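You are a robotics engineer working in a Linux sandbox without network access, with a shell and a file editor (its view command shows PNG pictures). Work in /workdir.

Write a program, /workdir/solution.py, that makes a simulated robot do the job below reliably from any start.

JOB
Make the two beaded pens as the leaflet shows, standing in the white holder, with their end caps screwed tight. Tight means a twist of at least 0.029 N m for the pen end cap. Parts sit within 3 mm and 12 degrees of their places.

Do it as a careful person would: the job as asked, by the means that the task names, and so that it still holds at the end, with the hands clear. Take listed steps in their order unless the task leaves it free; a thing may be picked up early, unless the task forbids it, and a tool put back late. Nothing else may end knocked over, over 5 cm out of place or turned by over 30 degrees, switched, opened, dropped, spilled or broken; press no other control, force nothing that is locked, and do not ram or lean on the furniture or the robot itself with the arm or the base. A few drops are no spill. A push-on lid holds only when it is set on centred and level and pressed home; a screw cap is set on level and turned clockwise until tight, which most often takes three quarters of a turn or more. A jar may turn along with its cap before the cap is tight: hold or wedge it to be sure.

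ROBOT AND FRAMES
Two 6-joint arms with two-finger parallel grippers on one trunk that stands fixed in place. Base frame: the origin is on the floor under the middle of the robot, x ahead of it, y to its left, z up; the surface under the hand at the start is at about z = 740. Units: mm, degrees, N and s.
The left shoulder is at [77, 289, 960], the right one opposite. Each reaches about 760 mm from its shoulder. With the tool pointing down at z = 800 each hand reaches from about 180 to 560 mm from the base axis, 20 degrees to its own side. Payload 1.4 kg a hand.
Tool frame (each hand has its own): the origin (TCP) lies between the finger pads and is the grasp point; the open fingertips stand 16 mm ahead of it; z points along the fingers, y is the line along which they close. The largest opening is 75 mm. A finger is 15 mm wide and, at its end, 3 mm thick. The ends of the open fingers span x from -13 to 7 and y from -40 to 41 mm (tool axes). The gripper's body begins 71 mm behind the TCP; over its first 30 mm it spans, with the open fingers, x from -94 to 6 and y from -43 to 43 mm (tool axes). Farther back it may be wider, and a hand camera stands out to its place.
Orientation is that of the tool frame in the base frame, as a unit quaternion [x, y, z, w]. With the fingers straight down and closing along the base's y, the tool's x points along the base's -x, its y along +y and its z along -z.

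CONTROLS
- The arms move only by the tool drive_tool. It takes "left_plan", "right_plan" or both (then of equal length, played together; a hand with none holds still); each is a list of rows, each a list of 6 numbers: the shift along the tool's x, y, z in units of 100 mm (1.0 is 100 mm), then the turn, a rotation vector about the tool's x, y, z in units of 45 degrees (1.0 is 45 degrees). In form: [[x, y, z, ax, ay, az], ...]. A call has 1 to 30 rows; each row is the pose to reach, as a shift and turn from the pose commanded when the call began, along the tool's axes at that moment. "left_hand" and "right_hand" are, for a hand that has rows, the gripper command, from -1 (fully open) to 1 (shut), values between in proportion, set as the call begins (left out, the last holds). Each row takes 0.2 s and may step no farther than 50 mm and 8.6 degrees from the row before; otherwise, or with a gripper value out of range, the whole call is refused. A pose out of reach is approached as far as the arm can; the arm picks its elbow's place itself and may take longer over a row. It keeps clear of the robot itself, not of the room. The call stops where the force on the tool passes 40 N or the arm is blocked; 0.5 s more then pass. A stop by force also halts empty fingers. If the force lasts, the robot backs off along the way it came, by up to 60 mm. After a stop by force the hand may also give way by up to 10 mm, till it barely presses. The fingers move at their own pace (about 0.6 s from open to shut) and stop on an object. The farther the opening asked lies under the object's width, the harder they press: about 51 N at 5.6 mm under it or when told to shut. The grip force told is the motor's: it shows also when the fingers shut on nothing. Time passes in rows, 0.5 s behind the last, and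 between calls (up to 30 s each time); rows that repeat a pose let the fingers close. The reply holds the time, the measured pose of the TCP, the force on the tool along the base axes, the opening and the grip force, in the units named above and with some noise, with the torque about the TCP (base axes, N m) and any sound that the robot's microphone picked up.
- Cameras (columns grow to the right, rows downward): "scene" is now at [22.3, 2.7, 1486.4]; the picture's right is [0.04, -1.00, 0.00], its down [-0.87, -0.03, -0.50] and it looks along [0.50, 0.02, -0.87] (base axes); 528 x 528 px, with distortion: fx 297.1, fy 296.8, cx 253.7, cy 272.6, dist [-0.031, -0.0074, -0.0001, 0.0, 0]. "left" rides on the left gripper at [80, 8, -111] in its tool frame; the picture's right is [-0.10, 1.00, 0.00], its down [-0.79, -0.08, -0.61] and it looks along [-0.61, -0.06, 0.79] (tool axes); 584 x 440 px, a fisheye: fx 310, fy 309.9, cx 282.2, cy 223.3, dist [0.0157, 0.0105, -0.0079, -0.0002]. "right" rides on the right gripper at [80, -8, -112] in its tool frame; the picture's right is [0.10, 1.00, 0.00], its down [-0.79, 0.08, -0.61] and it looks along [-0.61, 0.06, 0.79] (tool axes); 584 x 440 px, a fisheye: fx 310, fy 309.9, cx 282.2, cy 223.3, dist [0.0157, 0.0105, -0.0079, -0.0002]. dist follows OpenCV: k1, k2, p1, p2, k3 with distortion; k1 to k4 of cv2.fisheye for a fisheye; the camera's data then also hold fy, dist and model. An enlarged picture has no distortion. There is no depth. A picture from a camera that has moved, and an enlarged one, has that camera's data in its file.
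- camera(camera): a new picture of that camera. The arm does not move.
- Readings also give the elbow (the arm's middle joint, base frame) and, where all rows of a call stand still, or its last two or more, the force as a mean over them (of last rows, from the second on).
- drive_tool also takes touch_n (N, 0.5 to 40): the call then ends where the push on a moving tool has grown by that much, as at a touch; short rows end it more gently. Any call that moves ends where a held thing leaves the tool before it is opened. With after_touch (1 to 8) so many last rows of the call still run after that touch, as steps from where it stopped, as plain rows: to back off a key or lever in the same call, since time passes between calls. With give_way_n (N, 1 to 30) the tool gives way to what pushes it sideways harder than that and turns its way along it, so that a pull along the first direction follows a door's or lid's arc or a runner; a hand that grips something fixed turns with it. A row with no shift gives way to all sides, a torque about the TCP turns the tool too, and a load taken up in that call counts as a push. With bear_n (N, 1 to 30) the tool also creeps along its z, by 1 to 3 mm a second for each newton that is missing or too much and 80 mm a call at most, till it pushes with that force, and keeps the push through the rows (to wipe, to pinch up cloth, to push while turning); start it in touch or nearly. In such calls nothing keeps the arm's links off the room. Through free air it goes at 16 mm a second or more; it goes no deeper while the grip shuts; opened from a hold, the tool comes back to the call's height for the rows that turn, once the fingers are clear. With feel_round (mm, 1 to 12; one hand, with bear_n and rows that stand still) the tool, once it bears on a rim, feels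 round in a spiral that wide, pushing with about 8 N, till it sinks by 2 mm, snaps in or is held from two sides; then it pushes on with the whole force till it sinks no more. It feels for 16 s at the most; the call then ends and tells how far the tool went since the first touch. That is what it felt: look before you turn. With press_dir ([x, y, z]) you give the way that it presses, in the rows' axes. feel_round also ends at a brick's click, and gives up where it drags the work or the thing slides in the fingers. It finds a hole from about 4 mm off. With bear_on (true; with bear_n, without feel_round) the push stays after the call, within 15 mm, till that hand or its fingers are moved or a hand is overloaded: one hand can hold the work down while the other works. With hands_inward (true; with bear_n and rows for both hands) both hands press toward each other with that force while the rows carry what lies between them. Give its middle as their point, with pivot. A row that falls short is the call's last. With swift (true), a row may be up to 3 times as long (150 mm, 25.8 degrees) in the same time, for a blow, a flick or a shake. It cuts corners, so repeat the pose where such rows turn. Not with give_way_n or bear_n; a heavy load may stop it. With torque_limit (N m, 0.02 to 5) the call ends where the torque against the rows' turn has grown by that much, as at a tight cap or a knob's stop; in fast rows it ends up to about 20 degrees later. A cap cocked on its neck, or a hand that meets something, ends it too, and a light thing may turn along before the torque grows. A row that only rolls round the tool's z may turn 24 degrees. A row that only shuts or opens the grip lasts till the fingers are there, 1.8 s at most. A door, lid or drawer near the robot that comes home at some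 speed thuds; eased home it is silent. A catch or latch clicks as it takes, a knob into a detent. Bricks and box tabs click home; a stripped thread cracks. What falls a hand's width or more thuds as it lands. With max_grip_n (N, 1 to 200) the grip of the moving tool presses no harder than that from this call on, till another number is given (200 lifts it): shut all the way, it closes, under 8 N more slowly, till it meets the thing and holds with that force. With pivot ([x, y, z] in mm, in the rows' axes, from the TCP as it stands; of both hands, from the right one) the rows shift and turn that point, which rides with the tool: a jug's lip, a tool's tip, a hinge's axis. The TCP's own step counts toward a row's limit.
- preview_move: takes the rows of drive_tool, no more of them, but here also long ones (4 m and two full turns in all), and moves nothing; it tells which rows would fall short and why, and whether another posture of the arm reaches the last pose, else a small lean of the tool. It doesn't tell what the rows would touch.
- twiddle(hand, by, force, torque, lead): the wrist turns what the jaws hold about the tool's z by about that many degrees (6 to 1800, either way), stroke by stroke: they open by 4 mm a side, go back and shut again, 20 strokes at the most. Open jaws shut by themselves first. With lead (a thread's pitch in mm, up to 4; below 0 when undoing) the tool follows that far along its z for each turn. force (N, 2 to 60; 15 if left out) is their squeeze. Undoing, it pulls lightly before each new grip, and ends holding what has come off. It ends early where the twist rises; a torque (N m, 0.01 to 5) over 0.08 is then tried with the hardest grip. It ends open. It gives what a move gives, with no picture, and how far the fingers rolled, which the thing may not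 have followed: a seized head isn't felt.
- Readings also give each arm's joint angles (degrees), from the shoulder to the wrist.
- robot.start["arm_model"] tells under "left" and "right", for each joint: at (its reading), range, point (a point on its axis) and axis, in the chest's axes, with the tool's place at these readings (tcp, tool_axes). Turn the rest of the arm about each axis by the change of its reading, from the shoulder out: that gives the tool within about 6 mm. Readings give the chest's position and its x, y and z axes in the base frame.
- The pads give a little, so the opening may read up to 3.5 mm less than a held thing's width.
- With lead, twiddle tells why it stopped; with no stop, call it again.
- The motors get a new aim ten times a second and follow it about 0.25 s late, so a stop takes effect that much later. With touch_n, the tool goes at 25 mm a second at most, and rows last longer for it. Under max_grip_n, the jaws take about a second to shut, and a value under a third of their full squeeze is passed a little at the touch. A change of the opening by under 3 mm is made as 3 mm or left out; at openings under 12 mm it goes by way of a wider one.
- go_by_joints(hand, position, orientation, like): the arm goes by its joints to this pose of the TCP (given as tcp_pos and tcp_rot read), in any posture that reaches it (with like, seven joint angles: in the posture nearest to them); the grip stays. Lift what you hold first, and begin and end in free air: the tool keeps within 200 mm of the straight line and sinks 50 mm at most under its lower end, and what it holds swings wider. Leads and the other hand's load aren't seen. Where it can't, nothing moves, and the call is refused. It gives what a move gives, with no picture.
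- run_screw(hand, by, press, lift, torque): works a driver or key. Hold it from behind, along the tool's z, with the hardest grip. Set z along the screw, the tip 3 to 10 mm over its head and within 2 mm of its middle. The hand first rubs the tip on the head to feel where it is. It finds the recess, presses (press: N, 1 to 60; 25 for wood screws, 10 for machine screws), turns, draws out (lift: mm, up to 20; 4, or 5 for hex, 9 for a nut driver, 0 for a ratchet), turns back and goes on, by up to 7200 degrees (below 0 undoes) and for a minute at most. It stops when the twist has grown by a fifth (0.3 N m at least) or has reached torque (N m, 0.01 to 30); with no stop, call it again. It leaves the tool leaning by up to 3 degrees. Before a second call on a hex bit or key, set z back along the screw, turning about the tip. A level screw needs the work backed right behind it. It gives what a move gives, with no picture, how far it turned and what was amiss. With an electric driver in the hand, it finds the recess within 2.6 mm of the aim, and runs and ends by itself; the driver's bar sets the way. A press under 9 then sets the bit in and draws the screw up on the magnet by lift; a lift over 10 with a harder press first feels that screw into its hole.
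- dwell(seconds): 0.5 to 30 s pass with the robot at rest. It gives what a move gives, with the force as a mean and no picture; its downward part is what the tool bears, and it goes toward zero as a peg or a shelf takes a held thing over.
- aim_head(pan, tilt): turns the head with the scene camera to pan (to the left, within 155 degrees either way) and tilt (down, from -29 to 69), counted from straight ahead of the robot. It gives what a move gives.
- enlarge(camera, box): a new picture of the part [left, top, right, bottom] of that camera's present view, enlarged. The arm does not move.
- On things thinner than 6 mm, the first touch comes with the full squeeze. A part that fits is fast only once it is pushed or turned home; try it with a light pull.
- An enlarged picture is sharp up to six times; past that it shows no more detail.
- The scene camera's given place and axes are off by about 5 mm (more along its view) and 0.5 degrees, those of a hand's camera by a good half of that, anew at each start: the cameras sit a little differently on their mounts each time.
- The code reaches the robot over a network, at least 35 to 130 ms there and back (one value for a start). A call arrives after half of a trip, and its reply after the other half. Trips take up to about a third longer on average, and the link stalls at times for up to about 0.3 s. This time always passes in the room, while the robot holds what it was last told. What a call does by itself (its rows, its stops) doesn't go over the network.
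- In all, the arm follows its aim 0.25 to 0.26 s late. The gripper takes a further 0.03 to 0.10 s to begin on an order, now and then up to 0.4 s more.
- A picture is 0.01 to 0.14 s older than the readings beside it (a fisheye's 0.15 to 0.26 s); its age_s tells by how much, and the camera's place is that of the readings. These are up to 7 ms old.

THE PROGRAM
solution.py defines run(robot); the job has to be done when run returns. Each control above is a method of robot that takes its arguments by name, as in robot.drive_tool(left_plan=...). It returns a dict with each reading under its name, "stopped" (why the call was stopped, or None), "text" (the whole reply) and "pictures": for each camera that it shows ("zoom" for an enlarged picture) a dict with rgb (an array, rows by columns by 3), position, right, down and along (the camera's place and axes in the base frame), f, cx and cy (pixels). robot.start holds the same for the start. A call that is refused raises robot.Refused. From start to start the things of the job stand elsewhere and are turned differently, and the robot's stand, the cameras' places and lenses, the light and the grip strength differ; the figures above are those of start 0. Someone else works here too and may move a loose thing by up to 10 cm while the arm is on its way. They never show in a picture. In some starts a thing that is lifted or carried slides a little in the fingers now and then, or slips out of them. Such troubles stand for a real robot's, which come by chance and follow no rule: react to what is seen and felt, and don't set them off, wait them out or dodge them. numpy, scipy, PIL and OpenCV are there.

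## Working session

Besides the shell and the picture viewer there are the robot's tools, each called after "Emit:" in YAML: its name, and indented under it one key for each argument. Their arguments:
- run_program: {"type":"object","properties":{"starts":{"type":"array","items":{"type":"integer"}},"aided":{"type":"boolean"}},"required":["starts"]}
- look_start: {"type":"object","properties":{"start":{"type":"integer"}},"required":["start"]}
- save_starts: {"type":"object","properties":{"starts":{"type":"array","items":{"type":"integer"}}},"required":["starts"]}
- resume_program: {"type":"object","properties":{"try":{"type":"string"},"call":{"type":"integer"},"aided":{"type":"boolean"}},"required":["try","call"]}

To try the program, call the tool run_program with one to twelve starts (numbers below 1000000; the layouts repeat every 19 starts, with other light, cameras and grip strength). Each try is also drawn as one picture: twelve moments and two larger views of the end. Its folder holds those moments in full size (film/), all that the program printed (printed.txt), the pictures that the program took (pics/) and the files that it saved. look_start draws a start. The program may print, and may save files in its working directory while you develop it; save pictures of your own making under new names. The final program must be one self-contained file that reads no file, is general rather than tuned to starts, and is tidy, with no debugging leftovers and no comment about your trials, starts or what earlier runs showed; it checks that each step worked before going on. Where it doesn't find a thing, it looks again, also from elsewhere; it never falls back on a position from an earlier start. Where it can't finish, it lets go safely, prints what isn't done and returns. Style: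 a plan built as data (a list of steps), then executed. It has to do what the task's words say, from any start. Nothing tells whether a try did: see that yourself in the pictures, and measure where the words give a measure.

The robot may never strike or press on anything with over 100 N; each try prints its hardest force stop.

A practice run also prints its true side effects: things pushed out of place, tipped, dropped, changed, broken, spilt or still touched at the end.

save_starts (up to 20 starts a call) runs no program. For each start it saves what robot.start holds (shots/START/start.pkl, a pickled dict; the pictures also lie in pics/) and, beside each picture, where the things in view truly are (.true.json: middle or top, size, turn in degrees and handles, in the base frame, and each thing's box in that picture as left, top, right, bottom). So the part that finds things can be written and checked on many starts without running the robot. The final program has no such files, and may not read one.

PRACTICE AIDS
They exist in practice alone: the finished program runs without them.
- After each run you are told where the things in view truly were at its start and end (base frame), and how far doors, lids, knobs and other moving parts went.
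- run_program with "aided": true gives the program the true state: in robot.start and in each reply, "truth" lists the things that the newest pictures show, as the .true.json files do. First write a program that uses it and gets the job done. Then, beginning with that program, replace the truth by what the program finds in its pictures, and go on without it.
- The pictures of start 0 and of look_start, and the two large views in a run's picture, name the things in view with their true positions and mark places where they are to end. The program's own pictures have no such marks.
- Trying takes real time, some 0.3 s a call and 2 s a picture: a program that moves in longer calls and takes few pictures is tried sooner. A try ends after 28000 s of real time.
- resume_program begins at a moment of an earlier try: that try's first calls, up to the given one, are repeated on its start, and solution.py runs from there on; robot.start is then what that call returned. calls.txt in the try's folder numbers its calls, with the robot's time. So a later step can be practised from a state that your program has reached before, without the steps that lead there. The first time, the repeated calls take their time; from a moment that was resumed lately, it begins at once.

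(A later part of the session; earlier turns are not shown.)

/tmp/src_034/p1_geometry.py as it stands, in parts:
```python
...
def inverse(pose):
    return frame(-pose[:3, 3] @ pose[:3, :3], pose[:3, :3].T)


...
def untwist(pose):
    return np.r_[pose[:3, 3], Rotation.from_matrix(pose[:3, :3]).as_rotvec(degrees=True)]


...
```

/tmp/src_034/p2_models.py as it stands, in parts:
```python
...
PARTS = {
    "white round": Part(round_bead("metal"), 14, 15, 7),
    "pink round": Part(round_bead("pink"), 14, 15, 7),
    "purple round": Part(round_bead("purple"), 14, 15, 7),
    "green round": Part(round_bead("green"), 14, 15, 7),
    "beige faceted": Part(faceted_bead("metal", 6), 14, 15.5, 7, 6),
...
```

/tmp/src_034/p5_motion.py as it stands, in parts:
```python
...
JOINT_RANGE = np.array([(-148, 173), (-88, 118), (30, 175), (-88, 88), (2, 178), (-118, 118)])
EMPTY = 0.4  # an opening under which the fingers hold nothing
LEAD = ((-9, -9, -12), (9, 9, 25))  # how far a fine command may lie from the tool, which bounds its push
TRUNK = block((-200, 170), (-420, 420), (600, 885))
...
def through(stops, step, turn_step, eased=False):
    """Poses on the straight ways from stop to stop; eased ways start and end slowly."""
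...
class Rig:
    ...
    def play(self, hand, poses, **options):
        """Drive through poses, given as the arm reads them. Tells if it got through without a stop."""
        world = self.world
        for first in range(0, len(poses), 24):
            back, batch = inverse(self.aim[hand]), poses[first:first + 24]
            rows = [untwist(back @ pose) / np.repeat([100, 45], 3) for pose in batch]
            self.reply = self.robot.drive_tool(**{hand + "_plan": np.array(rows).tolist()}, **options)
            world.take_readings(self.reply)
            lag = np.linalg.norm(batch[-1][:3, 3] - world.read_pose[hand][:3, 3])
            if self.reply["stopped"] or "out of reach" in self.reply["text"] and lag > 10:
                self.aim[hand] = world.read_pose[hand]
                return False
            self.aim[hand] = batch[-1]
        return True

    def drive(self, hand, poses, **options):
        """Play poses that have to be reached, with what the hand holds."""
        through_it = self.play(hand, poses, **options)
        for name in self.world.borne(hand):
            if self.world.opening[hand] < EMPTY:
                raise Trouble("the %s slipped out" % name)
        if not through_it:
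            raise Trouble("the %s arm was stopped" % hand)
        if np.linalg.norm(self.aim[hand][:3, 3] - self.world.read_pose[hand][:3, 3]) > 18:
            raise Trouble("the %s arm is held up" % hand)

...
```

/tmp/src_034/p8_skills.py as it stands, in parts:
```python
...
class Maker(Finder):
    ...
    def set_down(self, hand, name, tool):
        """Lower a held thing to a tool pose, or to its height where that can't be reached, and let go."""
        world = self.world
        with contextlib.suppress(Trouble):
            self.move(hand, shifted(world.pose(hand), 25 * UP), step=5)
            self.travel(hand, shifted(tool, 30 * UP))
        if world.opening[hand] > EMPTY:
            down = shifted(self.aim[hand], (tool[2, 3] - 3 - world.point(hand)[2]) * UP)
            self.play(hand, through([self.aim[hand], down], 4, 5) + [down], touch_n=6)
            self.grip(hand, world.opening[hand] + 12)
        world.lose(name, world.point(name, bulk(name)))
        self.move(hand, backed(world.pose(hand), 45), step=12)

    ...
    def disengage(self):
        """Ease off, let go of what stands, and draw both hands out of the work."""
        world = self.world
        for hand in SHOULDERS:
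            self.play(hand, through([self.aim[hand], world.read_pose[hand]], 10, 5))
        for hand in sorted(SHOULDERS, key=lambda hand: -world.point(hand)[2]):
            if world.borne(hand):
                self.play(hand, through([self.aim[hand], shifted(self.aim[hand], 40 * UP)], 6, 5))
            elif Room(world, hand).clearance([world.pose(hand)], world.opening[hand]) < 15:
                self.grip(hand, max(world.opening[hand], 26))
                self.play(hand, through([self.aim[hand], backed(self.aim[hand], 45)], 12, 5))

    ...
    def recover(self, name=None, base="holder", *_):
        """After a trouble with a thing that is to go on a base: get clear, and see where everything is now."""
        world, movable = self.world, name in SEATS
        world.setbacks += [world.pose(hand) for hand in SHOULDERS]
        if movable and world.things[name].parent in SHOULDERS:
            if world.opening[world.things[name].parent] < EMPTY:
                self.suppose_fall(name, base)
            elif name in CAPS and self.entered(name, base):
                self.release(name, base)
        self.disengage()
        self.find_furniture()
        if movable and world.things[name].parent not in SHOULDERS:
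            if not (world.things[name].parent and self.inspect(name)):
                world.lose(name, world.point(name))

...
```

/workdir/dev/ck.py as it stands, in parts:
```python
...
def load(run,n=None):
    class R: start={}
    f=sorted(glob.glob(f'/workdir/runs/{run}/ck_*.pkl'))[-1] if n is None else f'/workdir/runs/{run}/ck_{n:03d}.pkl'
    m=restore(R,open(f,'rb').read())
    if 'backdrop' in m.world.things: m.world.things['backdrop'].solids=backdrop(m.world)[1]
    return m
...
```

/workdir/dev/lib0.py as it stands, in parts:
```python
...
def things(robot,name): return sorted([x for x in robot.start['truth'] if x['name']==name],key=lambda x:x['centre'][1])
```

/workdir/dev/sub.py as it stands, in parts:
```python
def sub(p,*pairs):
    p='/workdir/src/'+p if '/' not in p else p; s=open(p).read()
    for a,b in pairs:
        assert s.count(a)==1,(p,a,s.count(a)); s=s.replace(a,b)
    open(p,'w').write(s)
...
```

```bash
cd /workdir; cat dev/hook.py dev/x8.py dev/x13.py dev/build.py; sed -n '/^#\? *14[0-9] /,$p' runs/034_start44/log.txt | head -5
```

```text
# ================================================================ DEV ONLY
import pickle, time, traceback
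np.set_printoptions(precision=2, suppress=True, linewidth=200)
LOGF = open('log.txt', 'w'); REC = []; LAST = []; STATE = dict(n=0, t=0)
def say(*a): print('%3d %6.1f' % (STATE['n'], STATE['t']), *a, file=LOGF, flush=True)
class Recorder:
    def __init__(s, robot): s.r = robot; s.start = robot.start; s.Refused = robot.Refused; s.keep('start', {}, robot.start)
    def keep(s, name, kw, r):
        q = {k: v for k, v in r.items() if k != 'pictures'}
        q['pictures'] = {c: {a: b for a, b in p.items() if a != 'rgb'} for c, p in (r.get('pictures') or {}).items()}
        REC.append((name, kw, q)); STATE['t'] = r.get('time_s', STATE['t'])
    def __getattr__(s, name):
        def call(**kw):
            r = getattr(s.r, name)(**kw); STATE['n'] += 1; s.keep(name, kw, r); return r
        return call
_reg = register
def register(*a, **k):
    r = _reg(*a, **k); k = len(a) > 6 and not a[6]
    if k: say('      plain %.2f against %.2f' % (r[2], LAST[2]))
    if not k or r[2] > max(0.7, LAST[2] + 0.15): LAST[:] = r
    return r
def overlay(W, v, names):
    im = (v.rgb * 255).astype(np.uint8).copy(); cam = v.camera + ' camera'; every = [*W.things, *SHOULDERS]
    for n in [m for m in every if any(k == m or (k in FURNITURE and k in W.lineage(m)) for k in names)]:
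        pose = inverse(W.pose(cam)) @ W.pose(n); o = Outline(v, pose, W.solids(n), W.bodies([m for m in every if m != n], cam))
        for q in v.pixels(carry(pose, o.points)):
            cv2.circle(im, tuple(int(round(a * 16)) for a in q), 12, (255, 0, 0) if 'pink' not in n and 'orange' not in n else (0, 255, 0), -1, cv2.LINE_AA, 4)
    return im
def versus(W, name):
    T = REC[-1][2].get('truth') if REC else None
    if T and name in W.things and W.things[name].parent in SHOULDERS:
        c = W.point(name, (PARTS[name].height / 2 if name in PARTS else 76) * UP); t = min(T, key=lambda t: np.linalg.norm(t['centre'] - W.point(W.things[name].parent, GRASP)) + 500 * (('able pen' in t['name']) != (name not in PARTS)))
        say('      held', name, 'true-belief', (t['centre'] - c).round(1), 'tilt true', t['tilt'], 'belief %.0f' % np.degrees(np.arccos(W.pose(name)[2, 2])))
_fit = World.fit
def fit(W, v, name, *a, **k):
    ok = _fit(W, v, name, *a, **k); say('   fit', v.camera, name, 'OK' if ok else 'FAIL', '%.2f' % LAST[2], LAST[0])
    versus(W, name)
    v.names = getattr(v, 'names', []) + [name]
    if STATE.get('draw', True): cv2.imwrite('ov_%03d.jpg' % STATE['n'], overlay(W, v, v.names)[:, :, ::-1], [cv2.IMWRITE_JPEG_QUALITY, 88])
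    return ok
World.fit = fit
_play = Rig.play
def play(s, hand, poses, **k):
    ok = _play(s, hand, poses, **k); r = s.reply; e = untwist(inverse(poses[-1]) @ s.world.read_pose[hand])
    say('play', hand, len(poses), {a: round(b, 2) if isinstance(b, float) else b for a, b in k.items()} or '', 'at', s.world.point(hand).round(1), 'err', s.world.read_pose[hand][:3, 3] - poses[-1][:3, 3], '%.1f' % np.linalg.norm(e[3:]),
        'F', r[hand + '_wrist_force'], 'w', r[hand + '_gripper_width'], r[hand + '_grip_force'], r['stopped'] or '', ' | '.join(l for l in r['text'].split('\n') if l and not any(l.startswith(x) for x in ('left_', 'right_', 'left j', 'right j', 'time_s', 'chest', 'head', 'truth')))[:260])
    return ok
Rig.play = play
def _traced(name):
    f = getattr(Maker, name)
    def g(s, *a, **k):
        say('==', name, *[x for x in a if isinstance(x, str)]); r = f(s, *a, **k); return r
    setattr(Maker, name, g)
for _n in [*vars(Maker), *vars(Finder)]:
    if callable(getattr(Maker, _n)) and _n not in ('close_in', 'look', 'see', 'along', 'hole', 'upright', 'lean', 'watch', 'guide', 'foot', 'lift', 'entered', '__init__'): _traced(_n)
_watch=Maker.watch
def watch(s,*a,**k):
    r=_watch(s,*a,**k); say('WATCHED',s.foot(*a[:2]),'lean %.1f'%s.lean(a[0]),'lift %.1f'%s.lift(a[1])); return r
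Maker.watch=watch
def from_truth(T):
    out = {}; caps = sorted([x for x in T if x['name'] == 'pen end cap'], key=lambda x: x['centre'][1])
    for n, c, y in (('right board', caps[0], 30), ('left board', caps[1], -30)):
        R = turn(z=c['yaw']); out[n] = frame((*(c['centre'] - R @ [0, y, 0])[:2], 740), R)
    P = [x for x in T if x['name'] == 'beadable pen']; R = turn(z=P[0]['yaw'])
    out['rest'] = frame((*(np.mean([p['centre'] for p in P], 0) - R @ [3, 0, 0])[:2], 740), R)
    H = [x for x in T if x['name'] == 'pen holder'][0]; out['holder'] = frame((*H['centre'][:2], 740), turn(z=H['yaw']))
    return out
def checkpoint(m, tag):
    pickle.dump({k: v for k, v in vars(m).items() if k not in ('robot', 'reply', 'lenses')} | {'lenses': {h: {a: b for a, b in vars(v).items() if a not in ('rgb', 'hsv', 'maps')} for h, v in m.lenses.items()}} | {'world': {k: v for k, v in vars(m.world).items() if k != 'things'}, 'things': {n: (t.parent, t.seat) for n, t in m.world.things.items()}}, open('ck_%03d.pkl' % STATE['n'], 'wb')); say('CHECKPOINT', tag)
def restore(robot, data):
    m = Maker.__new__(Maker); d = pickle.loads(data); W = World.__new__(World); W.setbacks = []; vars(W).update(d.pop('world'))
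    S = dict({n: p.solids for n, p in PARTS.items()}, **{'left board': BOARD, 'right board': BOARD, 'rest': REST, 'holder': HOLDER, 'pink pen': pen('pink'), 'teal pen': pen('teal')})
    W.things = {n: Thing(p, s, S.get(n, [])) for n, (p, s) in d.pop('things').items()}
    for h, v in list(d['lenses'].items()): d['lenses'][h] = View.__new__(View); vars(d['lenses'][h]).update(v)
    if 'backdrop' in W.things: W.things['backdrop'].solids = backdrop(W)[1]
    vars(m).update(d); m.world, m.robot, m.reply = W, robot, robot.start; return m
def run(robot):
    try: main(Recorder(robot))
    except Exception: say(traceback.format_exc()); print(traceback.format_exc()[-600:])
    pickle.dump(REC, open('rec.pkl', 'wb'))
def tell(tag):
    T=[r for r in REC if r[2].get('truth')][-1][2]['truth']
    say('TRUTH',tag,*['%s %s yaw %s tilt %s z %s |'%(t['name'][-6:],t['centre'][:2],t['yaw'],t['tilt'],t['foot_top_z'][0]) for t in T if t['name'] in('pen end cap','beadable pen','pen holder') and (t['centre'][2]>800 or t['name']=='pen holder')])
def resync(m):
    m.world.take_readings(m.robot.start if 'left_tcp_pos' in m.robot.start else m.robot.dwell(seconds=0.5))
    if not hasattr(m,'aim'): m.aim=dict(m.world.read_pose)
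_co=carry_out
def carry_out(m,step,tr):
    r=_co(m,step,tr); checkpoint(m,' '.join(step)); return r
_T=Trouble.__init__
def _ti(s,*a): say('TROUBLE',*a); _T(s,*a)
Trouble.__init__=_ti
_rf=refined
def refined(W,v,name,g):
    r=_rf(W,v,name,g); say('   refined',v.camera,name,len(g),'%.2f'%r[0][0],r[0][1][:3,3],'axis',r[0][1][:3,2])
    if v.camera!='scene' and v.lens is None:
        old=W.things[name]; W.things[name]=Thing(None,r[0][1]@frame(-bulk(name)),old.solids); cv2.imwrite('ov_%03d.jpg'%STATE['n'],overlay(W,v,[name])[:,:,::-1]); W.things[name]=old
    return r
def main(robot): real_run(robot)
# forced slips: every part of one pen falls once on its way
def kind(name): return 'pen' if 'pen' in name else 'cap' if 'cap' in name else name.split()[1]
def truth_of(W,name):
    T=[r for r in REC if r[2].get('truth')][-1][2]['truth']; c=W.point(name,bulk(name))
    T=[t for t in T if kind(name) in t['name'].split() and 'holder' not in t['name'] and 'rest' not in t['name'] and 'leaflet' not in t['name']]
    if not T: return 'none'
    t=min(T,key=lambda t:np.linalg.norm(t['centre']-c)); a=W.pose(name)[:3,2]
    return 'true %s tilt %s yaw %s | off %s tilt %.0f heading %.0f'%(t['centre'],t['tilt'],t['yaw'],(t['centre']-c).round(1),np.degrees(np.arccos(a[2])),heading(a))
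_ex=Maker.examine
def examine(s,name,place):
    r=_ex(s,name,place)
    if r: say('EXAMINED',name,truth_of(s.world,name)); checkpoint(s,'examined')
    return r
Maker.examine=examine
def forced(m,rng,todo):
    W=m.world; tv=m.travel
    def travel(hand,target,**k):
        held=[n for n in W.borne(hand) if n in todo]
        if not held or traceback.extract_stack()[-2].name!='bring': return tv(hand,target,**k)
        name=held[0]; todo.remove(name); way=[]; m.move=lambda h,*t,**k: way.extend(t); aim=m.aim[hand]
        try: tv(hand,target)
        finally: del m.move; m.aim[hand]=aim
        poses=through([aim]+[W.reading_for(hand,t) for t in way],45,7,eased=True)
        n=int(np.clip(rng.uniform(0.1,0.75)*len(poses),1,len(poses)-4))
        m.play(hand,poses[:n]); say('DROP',name,n,len(poses),W.point(name))
        m.play(hand,poses[n:n+3],max_grip_n=200,**{hand+'_hand':1-2*(W.opening[hand]+8)/75}); m.grip(hand,0,15)
        checkpoint(m,'dropped'); raise Trouble('the %s slipped out'%name)
    m.travel=travel
_ck=checkpoint
def checkpoint(m,tag):
    t=vars(m).pop('travel',None); _ck(m,tag)
    if t: m.travel=t
def main(robot):
    global ATTEMPTS
    ATTEMPTS=4
    m=Maker(robot); W=m.world; tr=(Trouble,robot.Refused,np.linalg.LinAlgError)
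    seed=int(abs(robot.start['left_tcp_pos'][0]*10+robot.start['pictures']['scene']['f']*1000))%100000; rng=np.random.default_rng(seed)
    steps=PLAN[3:9] if seed%2 else PLAN[10:16]
    forced(m,rng,[s[1] for s in steps[1:]])
    for step in PLAN[:3]+steps:
        if not carry_out(m,step,tr):
            print('FAILED',step); say('FAILED',step)
            if step[0]!='thread': return
            carry_out(m,('give_up',),tr); W.lose(step[1],np.array([0,2000,0.]))
    m.withdraw()
"build.py [experiment [checkpoint.pkl]] -> solution.py"
import sys,glob,base64
s=''.join(open(f).read() for f in sorted(glob.glob('/workdir/src/p*.py')))
if len(sys.argv)>1:
    s=s.replace('\ndef run(robot):','\ndef real_run(robot):')+open('/workdir/dev/hook.py').read()
    if len(sys.argv)>2: s+='import base64\nCK=base64.b64decode(%r)\nSTATE["n"]=%d\n'%(base64.b64encode(open(sys.argv[2],'rb').read()),int(sys.argv[2].split("_")[-1][:-4]))
    s+=open(f'/workdir/dev/{sys.argv[1]}.py').read()
compile(s,'solution.py','exec'); open('/workdir/solution.py','w').write(s)
140  197.1 play right 3 {'max_grip_n': 15, 'right_hand': 1.0} at [392.  -46.5 783.1] err [-0.21 -0.86  0.95] 0.2 F [-1.3, -1.0, -0.2] w 7.0 45.1  
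141  197.1    fit right blue star OK 0.94 [-0.07  0.56 -0.36  0.02  0.02  0.08]
142  199.9 play right 10  at [388.4 -48.5 804. ] err [-2.72 -1.7  -4.5 ] 0.6 F [0.2, -0.1, -2.1] w 7.0 44.8  
143  199.9    fit right blue star OK 0.97 [ 0.59 -0.49  0.14 -0.09 -0.19 -0.01]
143  199.9       held blue star true-belief [ 5.9 -0.5  0.1] tilt true 1 belief 1
```

```bash
cd /workdir; grep -n "" runs/034_start44/log.txt | awk -F: '$1>330' | cut -c1-230 | head -150
```

```text
331:182  245.6 == find holder
332:183  245.6    fit scene holder OK 0.70 [ 0.42  0.68  0.31  0.05 -0.07 -0.09]
333:183  245.6 == thread blue star teal pen
334:183  245.6 == bring blue star teal pen
335:184  252.0 play right 16  at [539.7 -12.8 932.7] err [-0.2  -0.6   1.92] 0.5 F [-0.6, -0.6, -1.0] w 0.6 0.1  
336:186  258.5 play left 25  at [538.3  84.2 936.6] err [1.35 2.65 2.17] 0.6 F [-1.5, 0.6, -1.2] w 30.1 0.0  
337:188  258.5    fit left teal pen OK 0.91 [-1.01 -0.67 -0.76  0.06  0.01  0.04]
338:188  258.5       plain 0.37 against 0.27
339:188  258.5    fit left blue star FAIL 0.27 [-10.05   1.18  -1.68   0.06   3.68   0.18]
340:188  258.5       held blue star true-belief [  4.6   1.5 -95.5] tilt true 0 belief 0
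341:188  258.5    fit right teal pen OK 0.69 [-1.04  2.33 -0.38  0.62  0.27  0.06]
342:188  258.5       plain 0.53 against 0.00
343:188  258.5    fit right blue star FAIL 0.00 [-11.93   3.84   7.6   -0.58 -26.     0.04]
344:188  258.5       held blue star true-belief [  4.7   1.9 -95.7] tilt true 0 belief 0
345:188  258.5    fit left right OK 0.97 [ 0.12 -0.15  0.68  0.34 -0.26  0.66]
346:190  258.5    fit left teal pen OK 0.93 [ 0.02 -0.16 -0.01 -0.11 -0.04  0.05]
347:190  258.5       plain 0.31 against 0.27
348:190  258.5    fit left blue star FAIL 0.27 [-11.77   0.15  -5.31   0.02   2.96  -0.  ]
349:190  258.5       held blue star true-belief [  4.3   2.  -95.2] tilt true 0 belief 0
350:190  258.5    fit right teal pen OK 0.70 [-0.14  0.27 -0.31  0.15  0.17  0.02]
351:190  258.5       plain 0.00 against 0.00
352:190  258.5    fit right blue star FAIL 0.00 [-26.23   3.53   4.33  -0.44   4.01   0.17]
353:190  258.5       held blue star true-belief [  4.3   2.  -95.3] tilt true 0 belief 0
354:190  258.5    fit left right OK 0.95 [-0.08  0.23  0.19  0.29 -0.15  0.39]
355:192  258.5    fit left teal pen OK 0.90 [ 0.1  -0.24 -0.07 -0.08  0.    0.03]
356:192  258.5       plain 0.29 against 0.23
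357:192  258.5    fit left blue star FAIL 0.23 [-11.05   0.06  -1.37  -0.01   3.71   0.01]
358:192  258.5       held blue star true-belief [  4.2   2.  -95.2] tilt true 0 belief 0
359:192  258.5    fit right teal pen OK 0.79 [ 0.05  0.14 -0.19  0.05  0.05  0.01]
360:192  258.5       plain 0.00 against 0.00
361:192  258.5    fit right blue star FAIL 0.00 [-23.18   3.02  19.9   -0.81 -29.98   1.11]
362:192  258.5       held blue star true-belief [  4.2   2.  -95.2] tilt true 0 belief 0
363:192  258.5    fit left right OK 0.97 [-0.15  0.23  0.03  0.25 -0.12  0.33]
364:192  258.5 == recover blue star teal pen
365:192  258.5 == disengage
366:193  262.0 play left 1  at [539.5  86.  937.4] err [1.02 0.98 0.63] 0.3 F [-2.8, 0.0, 0.0] w 30.1 0.0  
367:194  262.9 play right 1  at [539.4 -13.4 930.8] err [-0.8 -0.2 -1.8] 0.4 F [-3.6, -3.0, -1.6] w 0.6 0.1  
368:195  264.8 play right 7  at [538.2 -15.8 955. ] err [ -2.   -2.7 -17.7] 1.0 F [0.0, 0.8, -0.1] w 0.6 0.1  right hand out of reach, approached as far as the arm can: row 6 (row 6: the arm can't take that pose from this posture;
369:195  264.8 == find_furniture
370:195  264.8 == park left
371:197  271.1 play left 25  at [ 358.3  341.  1067.7] err [ 1.27 -1.01 -1.94] 0.5 F [0.1, -0.7, -0.2] w 30.1 0.0  
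372:197  271.1 == park right
373:198  274.7 play right 15  at [ 358.5 -340.5 1070. ] err [1.39 0.95 0.03] 0.8 F [0.6, -0.3, 0.2] w 0.6 0.2  
374:201  275.8 == find left board
375:202  275.8    fit scene left board OK 0.84 [-0.12 -0.   -0.18 -0.11 -0.04  0.  ]
376:202  275.8 == find right board
377:203  275.8    fit scene right board OK 0.88 [-0.04  0.03 -0.17 -0.16 -0.06 -0.01]
378:203  275.8 == find rest
379:204  275.8    fit scene rest OK 0.81 [-0.12  0.1  -0.25  0.19  0.15  0.01]
380:204  275.8 == find holder
381:205  275.8    fit scene holder OK 0.70 [ 0.77 -0.45  0.3   0.05 -0.07 -0.12]
382:205  275.8 == thread blue star teal pen
383:205  275.8 == bring blue star teal pen
384:206  282.0 play right 16  at [541.3 -13.1 938.8] err [1.74 0.49 8.28] 1.3 F [-1.0, -0.6, 0.8] w 0.6 0.1  
385:207  287.4 play left 22  at [503.4  82.7 918.2] err [0.26 2.42 0.73] 0.6 F [-1.2, 1.2, 0.9] w 30.1 0.1  
386:209  287.4    fit left teal pen OK 0.87 [ 0.21 -0.49 -1.01 -0.47 -0.09 -0.07]
387:209  287.4       plain 0.66 against 0.42
388:209  287.4    fit left blue star OK 0.42 [-2.33  0.07  1.31 -0.07 12.46  0.01]
389:209  287.4       held blue star true-belief [   3.2    1.8 -102.3] tilt true 0 belief 14
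390:209  287.4    fit right teal pen OK 0.80 [-1.85  2.03 -0.65  0.52 -0.05  0.04]
391:209  287.4       plain 0.36 against 0.27
392:209  287.4    fit right blue star FAIL 0.27 [ 0.11  0.28  0.2  -0.02 -0.24  0.02]
393:209  287.4       held blue star true-belief [   3.4    3.  -102.7] tilt true 0 belief 14
394:209  287.4 WATCHED [ 3.37 -0.64 25.84] lean 13.7 lift 0.2
395:209  287.4 == enter right blue star teal pen
396:210  289.9 play right 12  at [538.5 -13.7 927. ] err [-2.4  -3.07  6.49] 9.5 F [0.2, 0.2, 0.1] w 0.6 0.0  right hand out of reach, approached as far as the arm can: row 5 (row 5: the arm can't take that pose from this posture;
397:211  291.1 play right 3  at [538.8 -12.2 920.5] err [-2.1  -2.52  5.5 ] 9.4 F [1.4, 0.1, 0.7] w 0.6 0.0  
398:213  291.1    fit left teal pen OK 0.93 [-0.44 -0.25  0.57 -0.11  0.01 -0.02]
399:213  291.1       plain 0.33 against 0.23
400:213  291.1    fit left blue star FAIL 0.23 [ 0.47 -0.02 -1.62  0.08 -1.61 -0.15]
401:213  291.1       held blue star true-belief [ -20.5   30.3 -156.4] tilt true 0 belief 10
402:213  291.1    fit right teal pen OK 1.00 [ 0.66  0.45  0.61 -0.05 -0.09  0.  ]
403:213  291.1       plain 0.49 against 0.29
404:213  291.1    fit right blue star FAIL 0.29 [ 0.15  0.3  -0.02 -0.04 -0.44  0.03]
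405:213  291.1       held blue star true-belief [ -20.2   30.1 -155.9] tilt true 0 belief 9
406:213  291.1    fit left right OK 0.74 [ 0.96  0.05  1.72 -0.04  0.37 -0.03]
407:215  291.1    fit left teal pen OK 1.00 [ 0.26  0.32 -1.08  0.36  0.52  0.03]
408:215  291.1       plain 0.33 against 0.12
409:215  291.1    fit left blue star FAIL 0.12 [-0.2   0.03  1.54 -0.01 -1.76  0.  ]
410:215  291.1       held blue star true-belief [  7.2   1.7 -82.2] tilt true 0 belief 9
411:215  291.1    fit right teal pen OK 0.99 [-0.31  0.27 -0.29 -0.52 -1.43 -0.01]
412:215  291.1       plain 0.53 against 0.28
413:215  291.1    fit right blue star FAIL 0.28 [ 0.46  0.01 -0.13  0.03 -3.24  0.01]
414:215  291.1       held blue star true-belief [  7.2   1.8 -82.3] tilt true 0 belief 9
415:215  291.1    fit left right OK 0.77 [ 0.15  0.09  0.05  0.02  0.2  -0.05]
416:217  291.1    fit left teal pen OK 0.94 [ 0.1   0.15 -0.56  0.2   0.23  0.03]
417:217  291.1       plain 0.37 against 0.14
418:217  291.1    fit left blue star FAIL 0.14 [-0.84  0.02  0.41  0.   -1.9  -0.01]
419:217  291.1       held blue star true-belief [  7.3   1.8 -82.3] tilt true 0 belief 9
420:217  291.1    fit right teal pen OK 0.78 [ 0.07  0.93 -0.1  -0.18 -0.73 -0.01]
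421:217  291.1       plain 0.45 against 0.27
422:217  291.1    fit right blue star FAIL 0.27 [-0.47  0.03  0.    0.01 -1.04 -0.01]
423:217  291.1       held blue star true-belief [  7.5   2.  -82.4] tilt true 0 belief 9
424:217  291.1    fit left right OK 0.65 [ 0.12  0.1  -0.02  0.01 -0.05 -0.25]
425:217  291.1 FAILED ('thread', 'blue star', 'teal pen')
426:217  291.1 == give_up
427:217  291.1 == disengage
428:218  294.7 play left 1  at [504.3  83.3 918.3] err [0.49 0.3  0.1 ] 0.1 F [-0.9, -0.5, -0.6] w 30.1 0.0  
429:219  295.9 play right 2  at [542.6  -8.7 938.5] err [ 3.4  2.6 19.8] 11.6 F [1.2, 1.0, 0.5] w 0.6 0.1  
430:220  297.9 play right 7  at [531.5 -17.3 963.8] err [-7.7 -6.   4.6] 9.5 F [-5.1, -1.6, -3.6] w 0.6 0.0  
431:220  297.9 == set_down right blue star
432:221  300.7 play right 11  at [520.9 -25.2 991.6] err [-11.17  -8.3    3.18] 9.4 F [0.8, 0.4, 0.6] w 0.6 0.0  
433:222  303.4 play right 10  at [406.5 -34.7 803.7] err [14.94 11.55 -9.03] 10.5 F [0.7, 0.8, -1.4] w 0.6 0.1  
434:223  305.4 play right 7 {'touch_n': 6} at [407.8 -33.6 779.4] err [ 16.34  12.75 -10.08] 10.1 F [-0.6, -1.1, 1.0] w 0.6 0.0  
435:224  306.4 play right 1 {'max_grip_n': 200, 'right_hand': 0.66} at [408.  -33.1 779.8] err [16.54 13.25 -9.68] 10.1 F [-1.0, -0.9, 0.0] w 12.8 0.0  
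436:225  308.0 play right 5  at [399.8 -41.5 795.7] err [ 14.47  11.62 -16.05] 9.5 F [-0.6, 0.7, -0.4] w 12.8 0.0  
437:225  308.0 == recover
438:225  308.0 == disengage
439:226  308.7 play left 1  at [505.5  83.9 919.4] err [0.9 0.4 0.9] 0.2 F [-0.5, -0.6, 0.4] w 30.1 0.1  
440:227  309.9 play right 3  at [413.5 -30.4 786.5] err [13.4 10.6 -8.5] 8.8 F [-5.3, -4.3, 18.0] w 12.8 0.2  
441:228  310.9 play right 1 {'max_grip_n': 200, 'right_hand': 0.31} at [413.4 -30.4 786.6] err [13.3 10.7 -8.4] 8.6 F [-5.0, -2.9, 14.3] w 25.9 0.1  
442:229  312.3 play right 4  at [386.5 -54.8 802.3] err [ 13.08  10.91 -19.19] 10.0 F [0.3, 1.0, -3.1] w 25.9 0.1  
443:229  312.3 == find_furniture
444:229  312.3 == park left
445:230  317.3 play left 22  at [ 358.7  340.6 1068.7] err [ 1.64 -1.11 -0.93] 0.7 F [-0.3, -0.6, -0.8] w 30.1 0.0  
446:230  317.3 == park right
447:231  321.0 play right 15  at [ 338.7 -353.3 1010. ] err [-18.74 -12.11 -59.12] 9.9 F [-2.0, 1.1, -1.4] w 25.9 0.0  
448:231  321.0 == recover
449:231  321.0 == disengage
450:232  321.7 play left 1  at [ 358.9  341.  1068.6] err [ 0.2  0.3 -0.3] 0.0 F [-0.5, 0.5, -0.7] w 30.1 0.0  
451:233  323.7 play right 7  at [ 332.5 -360.8  956.9] err [ -7.   -8.  -52.4] 10.2 F [0.6, 2.9, 1.8] w 25.9 0.0  
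452:234  324.5 play right 1 {'max_grip_n': 200, 'right_hand': 0.31} at [ 332.4 -360.6  957.1] err [ -7.1  -7.8 -52.2] 10.4 F [-0.2, 0.3, 1.1] w 25.9 0.0  
453:235  325.9 play right 4  at [ 294.3 -365.1  976.7] err [-11.84 -11.83 -63.2 ] 10.0 F [-0.2, 0.1, -1.0] w 25.9 0.0  
454:235  325.9 == find_furniture
455:235  325.9 == park left
456:235  325.9 == park right
457:236  328.7 play right 10  at [ 341.2 -356.9 1014. ] err [-16.34 -15.81 -55.02] 10.5 F [-0.6, 0.2, -1.7] w 25.9 0.1  
458:236  328.7 == recover
459:236  328.7 == disengage
460:237  329.4 play left 1  at [ 358.9  341.1 1068.7] err [0. 0. 0.] 0.0 F [-0.4, 0.1, -0.1] w 30.1 0.0  
461:238  331.2 play right 6  at [ 334.2 -365.8  957.1] err [ -7.7  -9.3 -56.4] 9.7 F [0.6, 0.7, 0.4] w 25.9 0.0  
462:239  332.0 play right 1 {'max_grip_n': 200, 'right_hand': 0.31} at [ 334.3 -365.8  957.1] err [ -7.7  -9.3 -56.4] 9.7 F [-0.8, 0.1, 0.1] w 25.9 0.0  
463:240  333.4 play right 4  at [ 295.9 -369.   978.8] err [-12.05 -12.25 -64.43] 9.9 F [0.5, 0.8, -1.5] w 25.9 0.1  
464:240  333.4 == find_furniture
465:240  333.4 == park left
466:240  333.4 == park right
467:241  336.2 play right 10  at [ 341.5 -357.1 1013.6] err [-16.04 -15.91 -55.42] 10.4 F [0.1, -0.8, -0.3] w 25.9 0.1  
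468:241  336.2 == thread orange faceted teal pen
469:241  336.2 == bring orange faceted teal pen
470:241  336.2 == take_part orange faceted teal pen
471:241  336.2 == pick left orange faceted
472:241  336.2 == park right
473:242  337.5 play right 2  at [ 341.5 -357.1 1013.7] err [-16.04 -15.91 -55.32] 10.4 F [-0.4, -0.2, -0.9] w 25.9 0.0  
474:242  337.5 == recover orange faceted teal pen
475:242  337.5 == disengage
476:243  338.3 play left 1  at [ 359.   341.6 1068.8] err [0. 0. 0.] 0.0 F [-0.8, 0.4, 0.1] w 30.1 0.1  
477:244  340.1 play right 6  at [ 334.2 -365.6  956.9] err [ -8.1  -9.  -56.2] 9.7 F [0.3, 0.0, 0.9] w 25.9 0.1  
478:245  340.9 play right 1 {'max_grip_n': 200, 'right_hand': 0.31} at [ 334.6 -366.   957.7] err [ -7.8  -9.4 -55.4] 10.0 F [0.8, 0.7, 0.6] w 25.9 0.1  
479:246  342.3 play right 4  at [ 295.6 -369.   979. ] err [-12.75 -12.2  -63.94] 10.0 F [0.3, 0.8, -0.8] w 25.9 0.1  
480:246  342.3 == find_furniture
```

```bash
cd /workdir; cat > /tmp/w.py <<'E'
import glob,pickle,collections,numpy as np
C=collections.defaultdict(list); oor=[]
for f in sorted(glob.glob('runs/0[23]*_start*/rec.pkl')):
    try: R=pickle.load(open(f,'rb'))
    except Exception as e: continue
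    per=collections.defaultdict(list)
    for i,(n,kw,r) in enumerate(R):
        if n!='drive_tool': continue
        for h in('left','right'):
            w=r[h+'_gripper_width']
            if w<3: per[h].append((w,r[h+'_grip_force']))
        if 'out of reach' in r['text']: oor.append((f,i,len(kw.get('left_plan',kw.get('right_plan'))),[l for l in r['text'].split('\n') if 'out of reach' in l][0]))
        if r['stopped'] and 'left the tool' in r['stopped']: print(f,i,r['stopped'],r['left_gripper_width'],r['left_grip_force'],r['right_gripper_width'],r['right_grip_force'], [ (R[j][2].get('left_gripper_width'),R[j][2].get('right_gripper_width')) for j in range(i+1,min(i+3,len(R)))])
    for h,v in per.items():
        for w,g in v: C[(round(w,1),'F' if g>10 else '0')].append(f)
for k in sorted(C): print(k,len(C[k]),len(set(C[k])))
print(len(oor))
for o in oor[-14:]: print(o)
E
python3 /tmp/w.py | cut -c1-420
```

```text
runs/025_start86/rec.pkl 30 stopped in row 7 (right hand): the held thing left the tool; the commanded pose is now the measured one 75.1 0.1 0.0 40.3 [(75.1, 0.0), (75.1, 0.0)]
runs/033_start118/rec.pkl 529 stopped in row 9 (left hand): the held thing left the tool; the commanded pose is now the measured one 0.0 0.3 26.4 0.0 [(0.0, 26.4), (0.0, 26.4)]
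(0.0, '0') 50 6
(0.0, 'F') 1292 14
(0.3, '0') 3 1
(0.6, '0') 33 1
(0.8, 'F') 3 3
(0.9, 'F') 1 1
(1.0, '0') 45 1
(1.0, 'F') 354 21
(1.1, 'F') 221 17
(1.2, 'F') 363 25
(1.3, 'F') 114 11
(1.4, 'F') 173 14
(1.5, 'F') 100 9
(1.6, 'F') 104 5
(1.7, 'F') 21 2
36
('runs/026_start82/rec.pkl', 489, 7, "left hand out of reach, approached as far as the arm can: row 2 (row 2: the arm can't take that pose from this posture; short by 7.0 mm and 0.0 degrees)")
('runs/026_start82/rec.pkl', 490, 17, "left hand out of reach, approached as far as the arm can: row 1 (row 1: the arm can't take that pose from this posture; short by 22.0 mm and 0.0 degrees)")
('runs/034_start18/rec.pkl', 735, 12, "left hand out of reach, approached as far as the arm can: row 9 (row 9: the arm would meet the robot's body; short by 23.0 mm and 3.0 degrees)")
('runs/034_start44/rec.pkl', 195, 7, "right hand out of reach, approached as far as the arm can: row 6 (row 6: the arm can't take that pose from this posture; short by 6.0 mm and 0.0 degrees)")
('runs/034_start44/rec.pkl', 210, 12, "right hand out of reach, approached as far as the arm can: row 5 (row 5: the arm can't take that pose from this posture; short by 3.0 mm and 3.0 degrees)")
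('runs/034_start7/rec.pkl', 271, 4, "left hand out of reach, approached as far as the arm can: row 1 (row 1: the arm can't take that pose from this posture; short by 4.0 mm and 0.0 degrees)")
('runs/034_start7/rec.pkl', 275, 4, "left hand out of reach, approached as far as the arm can: row 2 (row 2: the arm can't take that pose from this posture; short by 6.0 mm and 0.0 degrees)")
('runs/034_start8/rec.pkl', 541, 4, "left hand out of reach, approached as far as the arm can: row 3 (row 3: the arm can't take that pose from this posture; short by 4.0 mm and 3.0 degrees)")
('runs/034_start8/rec.pkl', 543, 3, "left hand out of reach, approached as far as the arm can: row 2 (row 2: the arm can't take that pose from this posture; short by 4.0 mm and 0.0 degrees)")
('runs/034_start8/rec.pkl', 548, 4, "left hand out of reach, approached as far as the arm can: row 1 (row 1: the arm can't take that pose from this posture; short by 5.0 mm and 0.0 degrees)")
('runs/034_start8/rec.pkl', 551, 7, "left hand out of reach, approached as far as the arm can: row 2 (row 2: the arm can't take that pose from this posture; short by 7.0 mm and 0.0 degrees)")
('runs/034_start8/rec.pkl', 561, 18, "left hand out of reach, approached as far as the arm can: row 15 (row 15: the arm can't take that pose from this posture; short by 11.0 mm and 1.0 degrees)")
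('runs/034_start8/rec.pkl', 564, 7, "left hand out of reach, approached as far as the arm can: row 2 (row 2: the arm can't take that pose from this posture; short by 7.0 mm and 0.0 degrees)")
('runs/034_start8/rec.pkl', 565, 10, "left hand out of reach, approached as far as the arm can: row 4 (row 4: the arm can't take that pose from this posture; short by 6.0 mm and 0.0 degrees)")
```

```bash
cd /workdir; cat > /tmp/e.py <<'E'
exec(open('/workdir/dev/sub.py').read())
sub('src/p5_motion.py',
('''EMPTY = 0.4  # an opening under which the fingers hold nothing
''','''EMPTY = 0.4  # an opening under which the fingers hold not even a rod
'''),
('''            lag = np.linalg.norm(batch[-1][:3, 3] - world.read_pose[hand][:3, 3])
            if self.reply["stopped"] or "out of reach" in self.reply["text"] and lag > 10:
''','''            lag = untwist(inverse(batch[-1]) @ world.read_pose[hand]) / np.repeat([10, 4], 3)
            if self.reply["stopped"] or "out of reach" in self.reply["text"] and np.linalg.norm(lag) > 1:
'''),
('''    def drive(self, hand, poses, **options):''','''    def slipped(self, name):
        """Tells whether the fingers that should hold this thing are shut on nothing."""
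        return self.world.opening[self.world.things[name].parent] < (4 if name in PARTS else EMPTY)

    def drive(self, hand, poses, **options):'''),
('''            if self.world.opening[hand] < EMPTY:
''','''            if self.slipped(name):
'''))
sub('src/p8_skills.py',
('''        if world.opening[hand] > EMPTY:
''','''        if not self.slipped(name):
'''),
('''            if world.opening[world.things[name].parent] < EMPTY:
''','''            if self.slipped(name):
'''),
('''            self.play(hand, through([self.aim[hand], world.read_pose[hand]], 10, 5))
''','''            self.play(hand, through([self.aim[hand], world.read_pose[hand]], 10, 5))
            self.aim[hand] = world.read_pose[hand]
'''))
E
cat dev/sub.py; python3 /tmp/e.py; python3 dev/build.py x8; cat dev/dry.sh
```

```text
def sub(p,*pairs):
    p='/workdir/src/'+p if '/' not in p else p; s=open(p).read()
    for a,b in pairs:
        assert s.count(a)==1,(p,a,s.count(a)); s=s.replace(a,b)
    open(p,'w').write(s)
def between(p,a,b,new):
    p='/workdir/src/'+p; s=open(p).read(); i=s.index(a); j=s.index(b,i+1) if b else len(s); open(p,'w').write(s[:i]+new+s[j:])
cd /workdir; (python3 dev/fake.py 0 1 2 3 4 5 6 7 8 9 > /tmp/f1.txt 2>&1 & python3 dev/fake.py 10 11 12 13 14 15 16 17 18 > /tmp/f2.txt 2>&1; wait); cat /tmp/f1.txt /tmp/f2.txt | grep -v "all done" | sed 's/screwing the cap of the/screw/g'
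```

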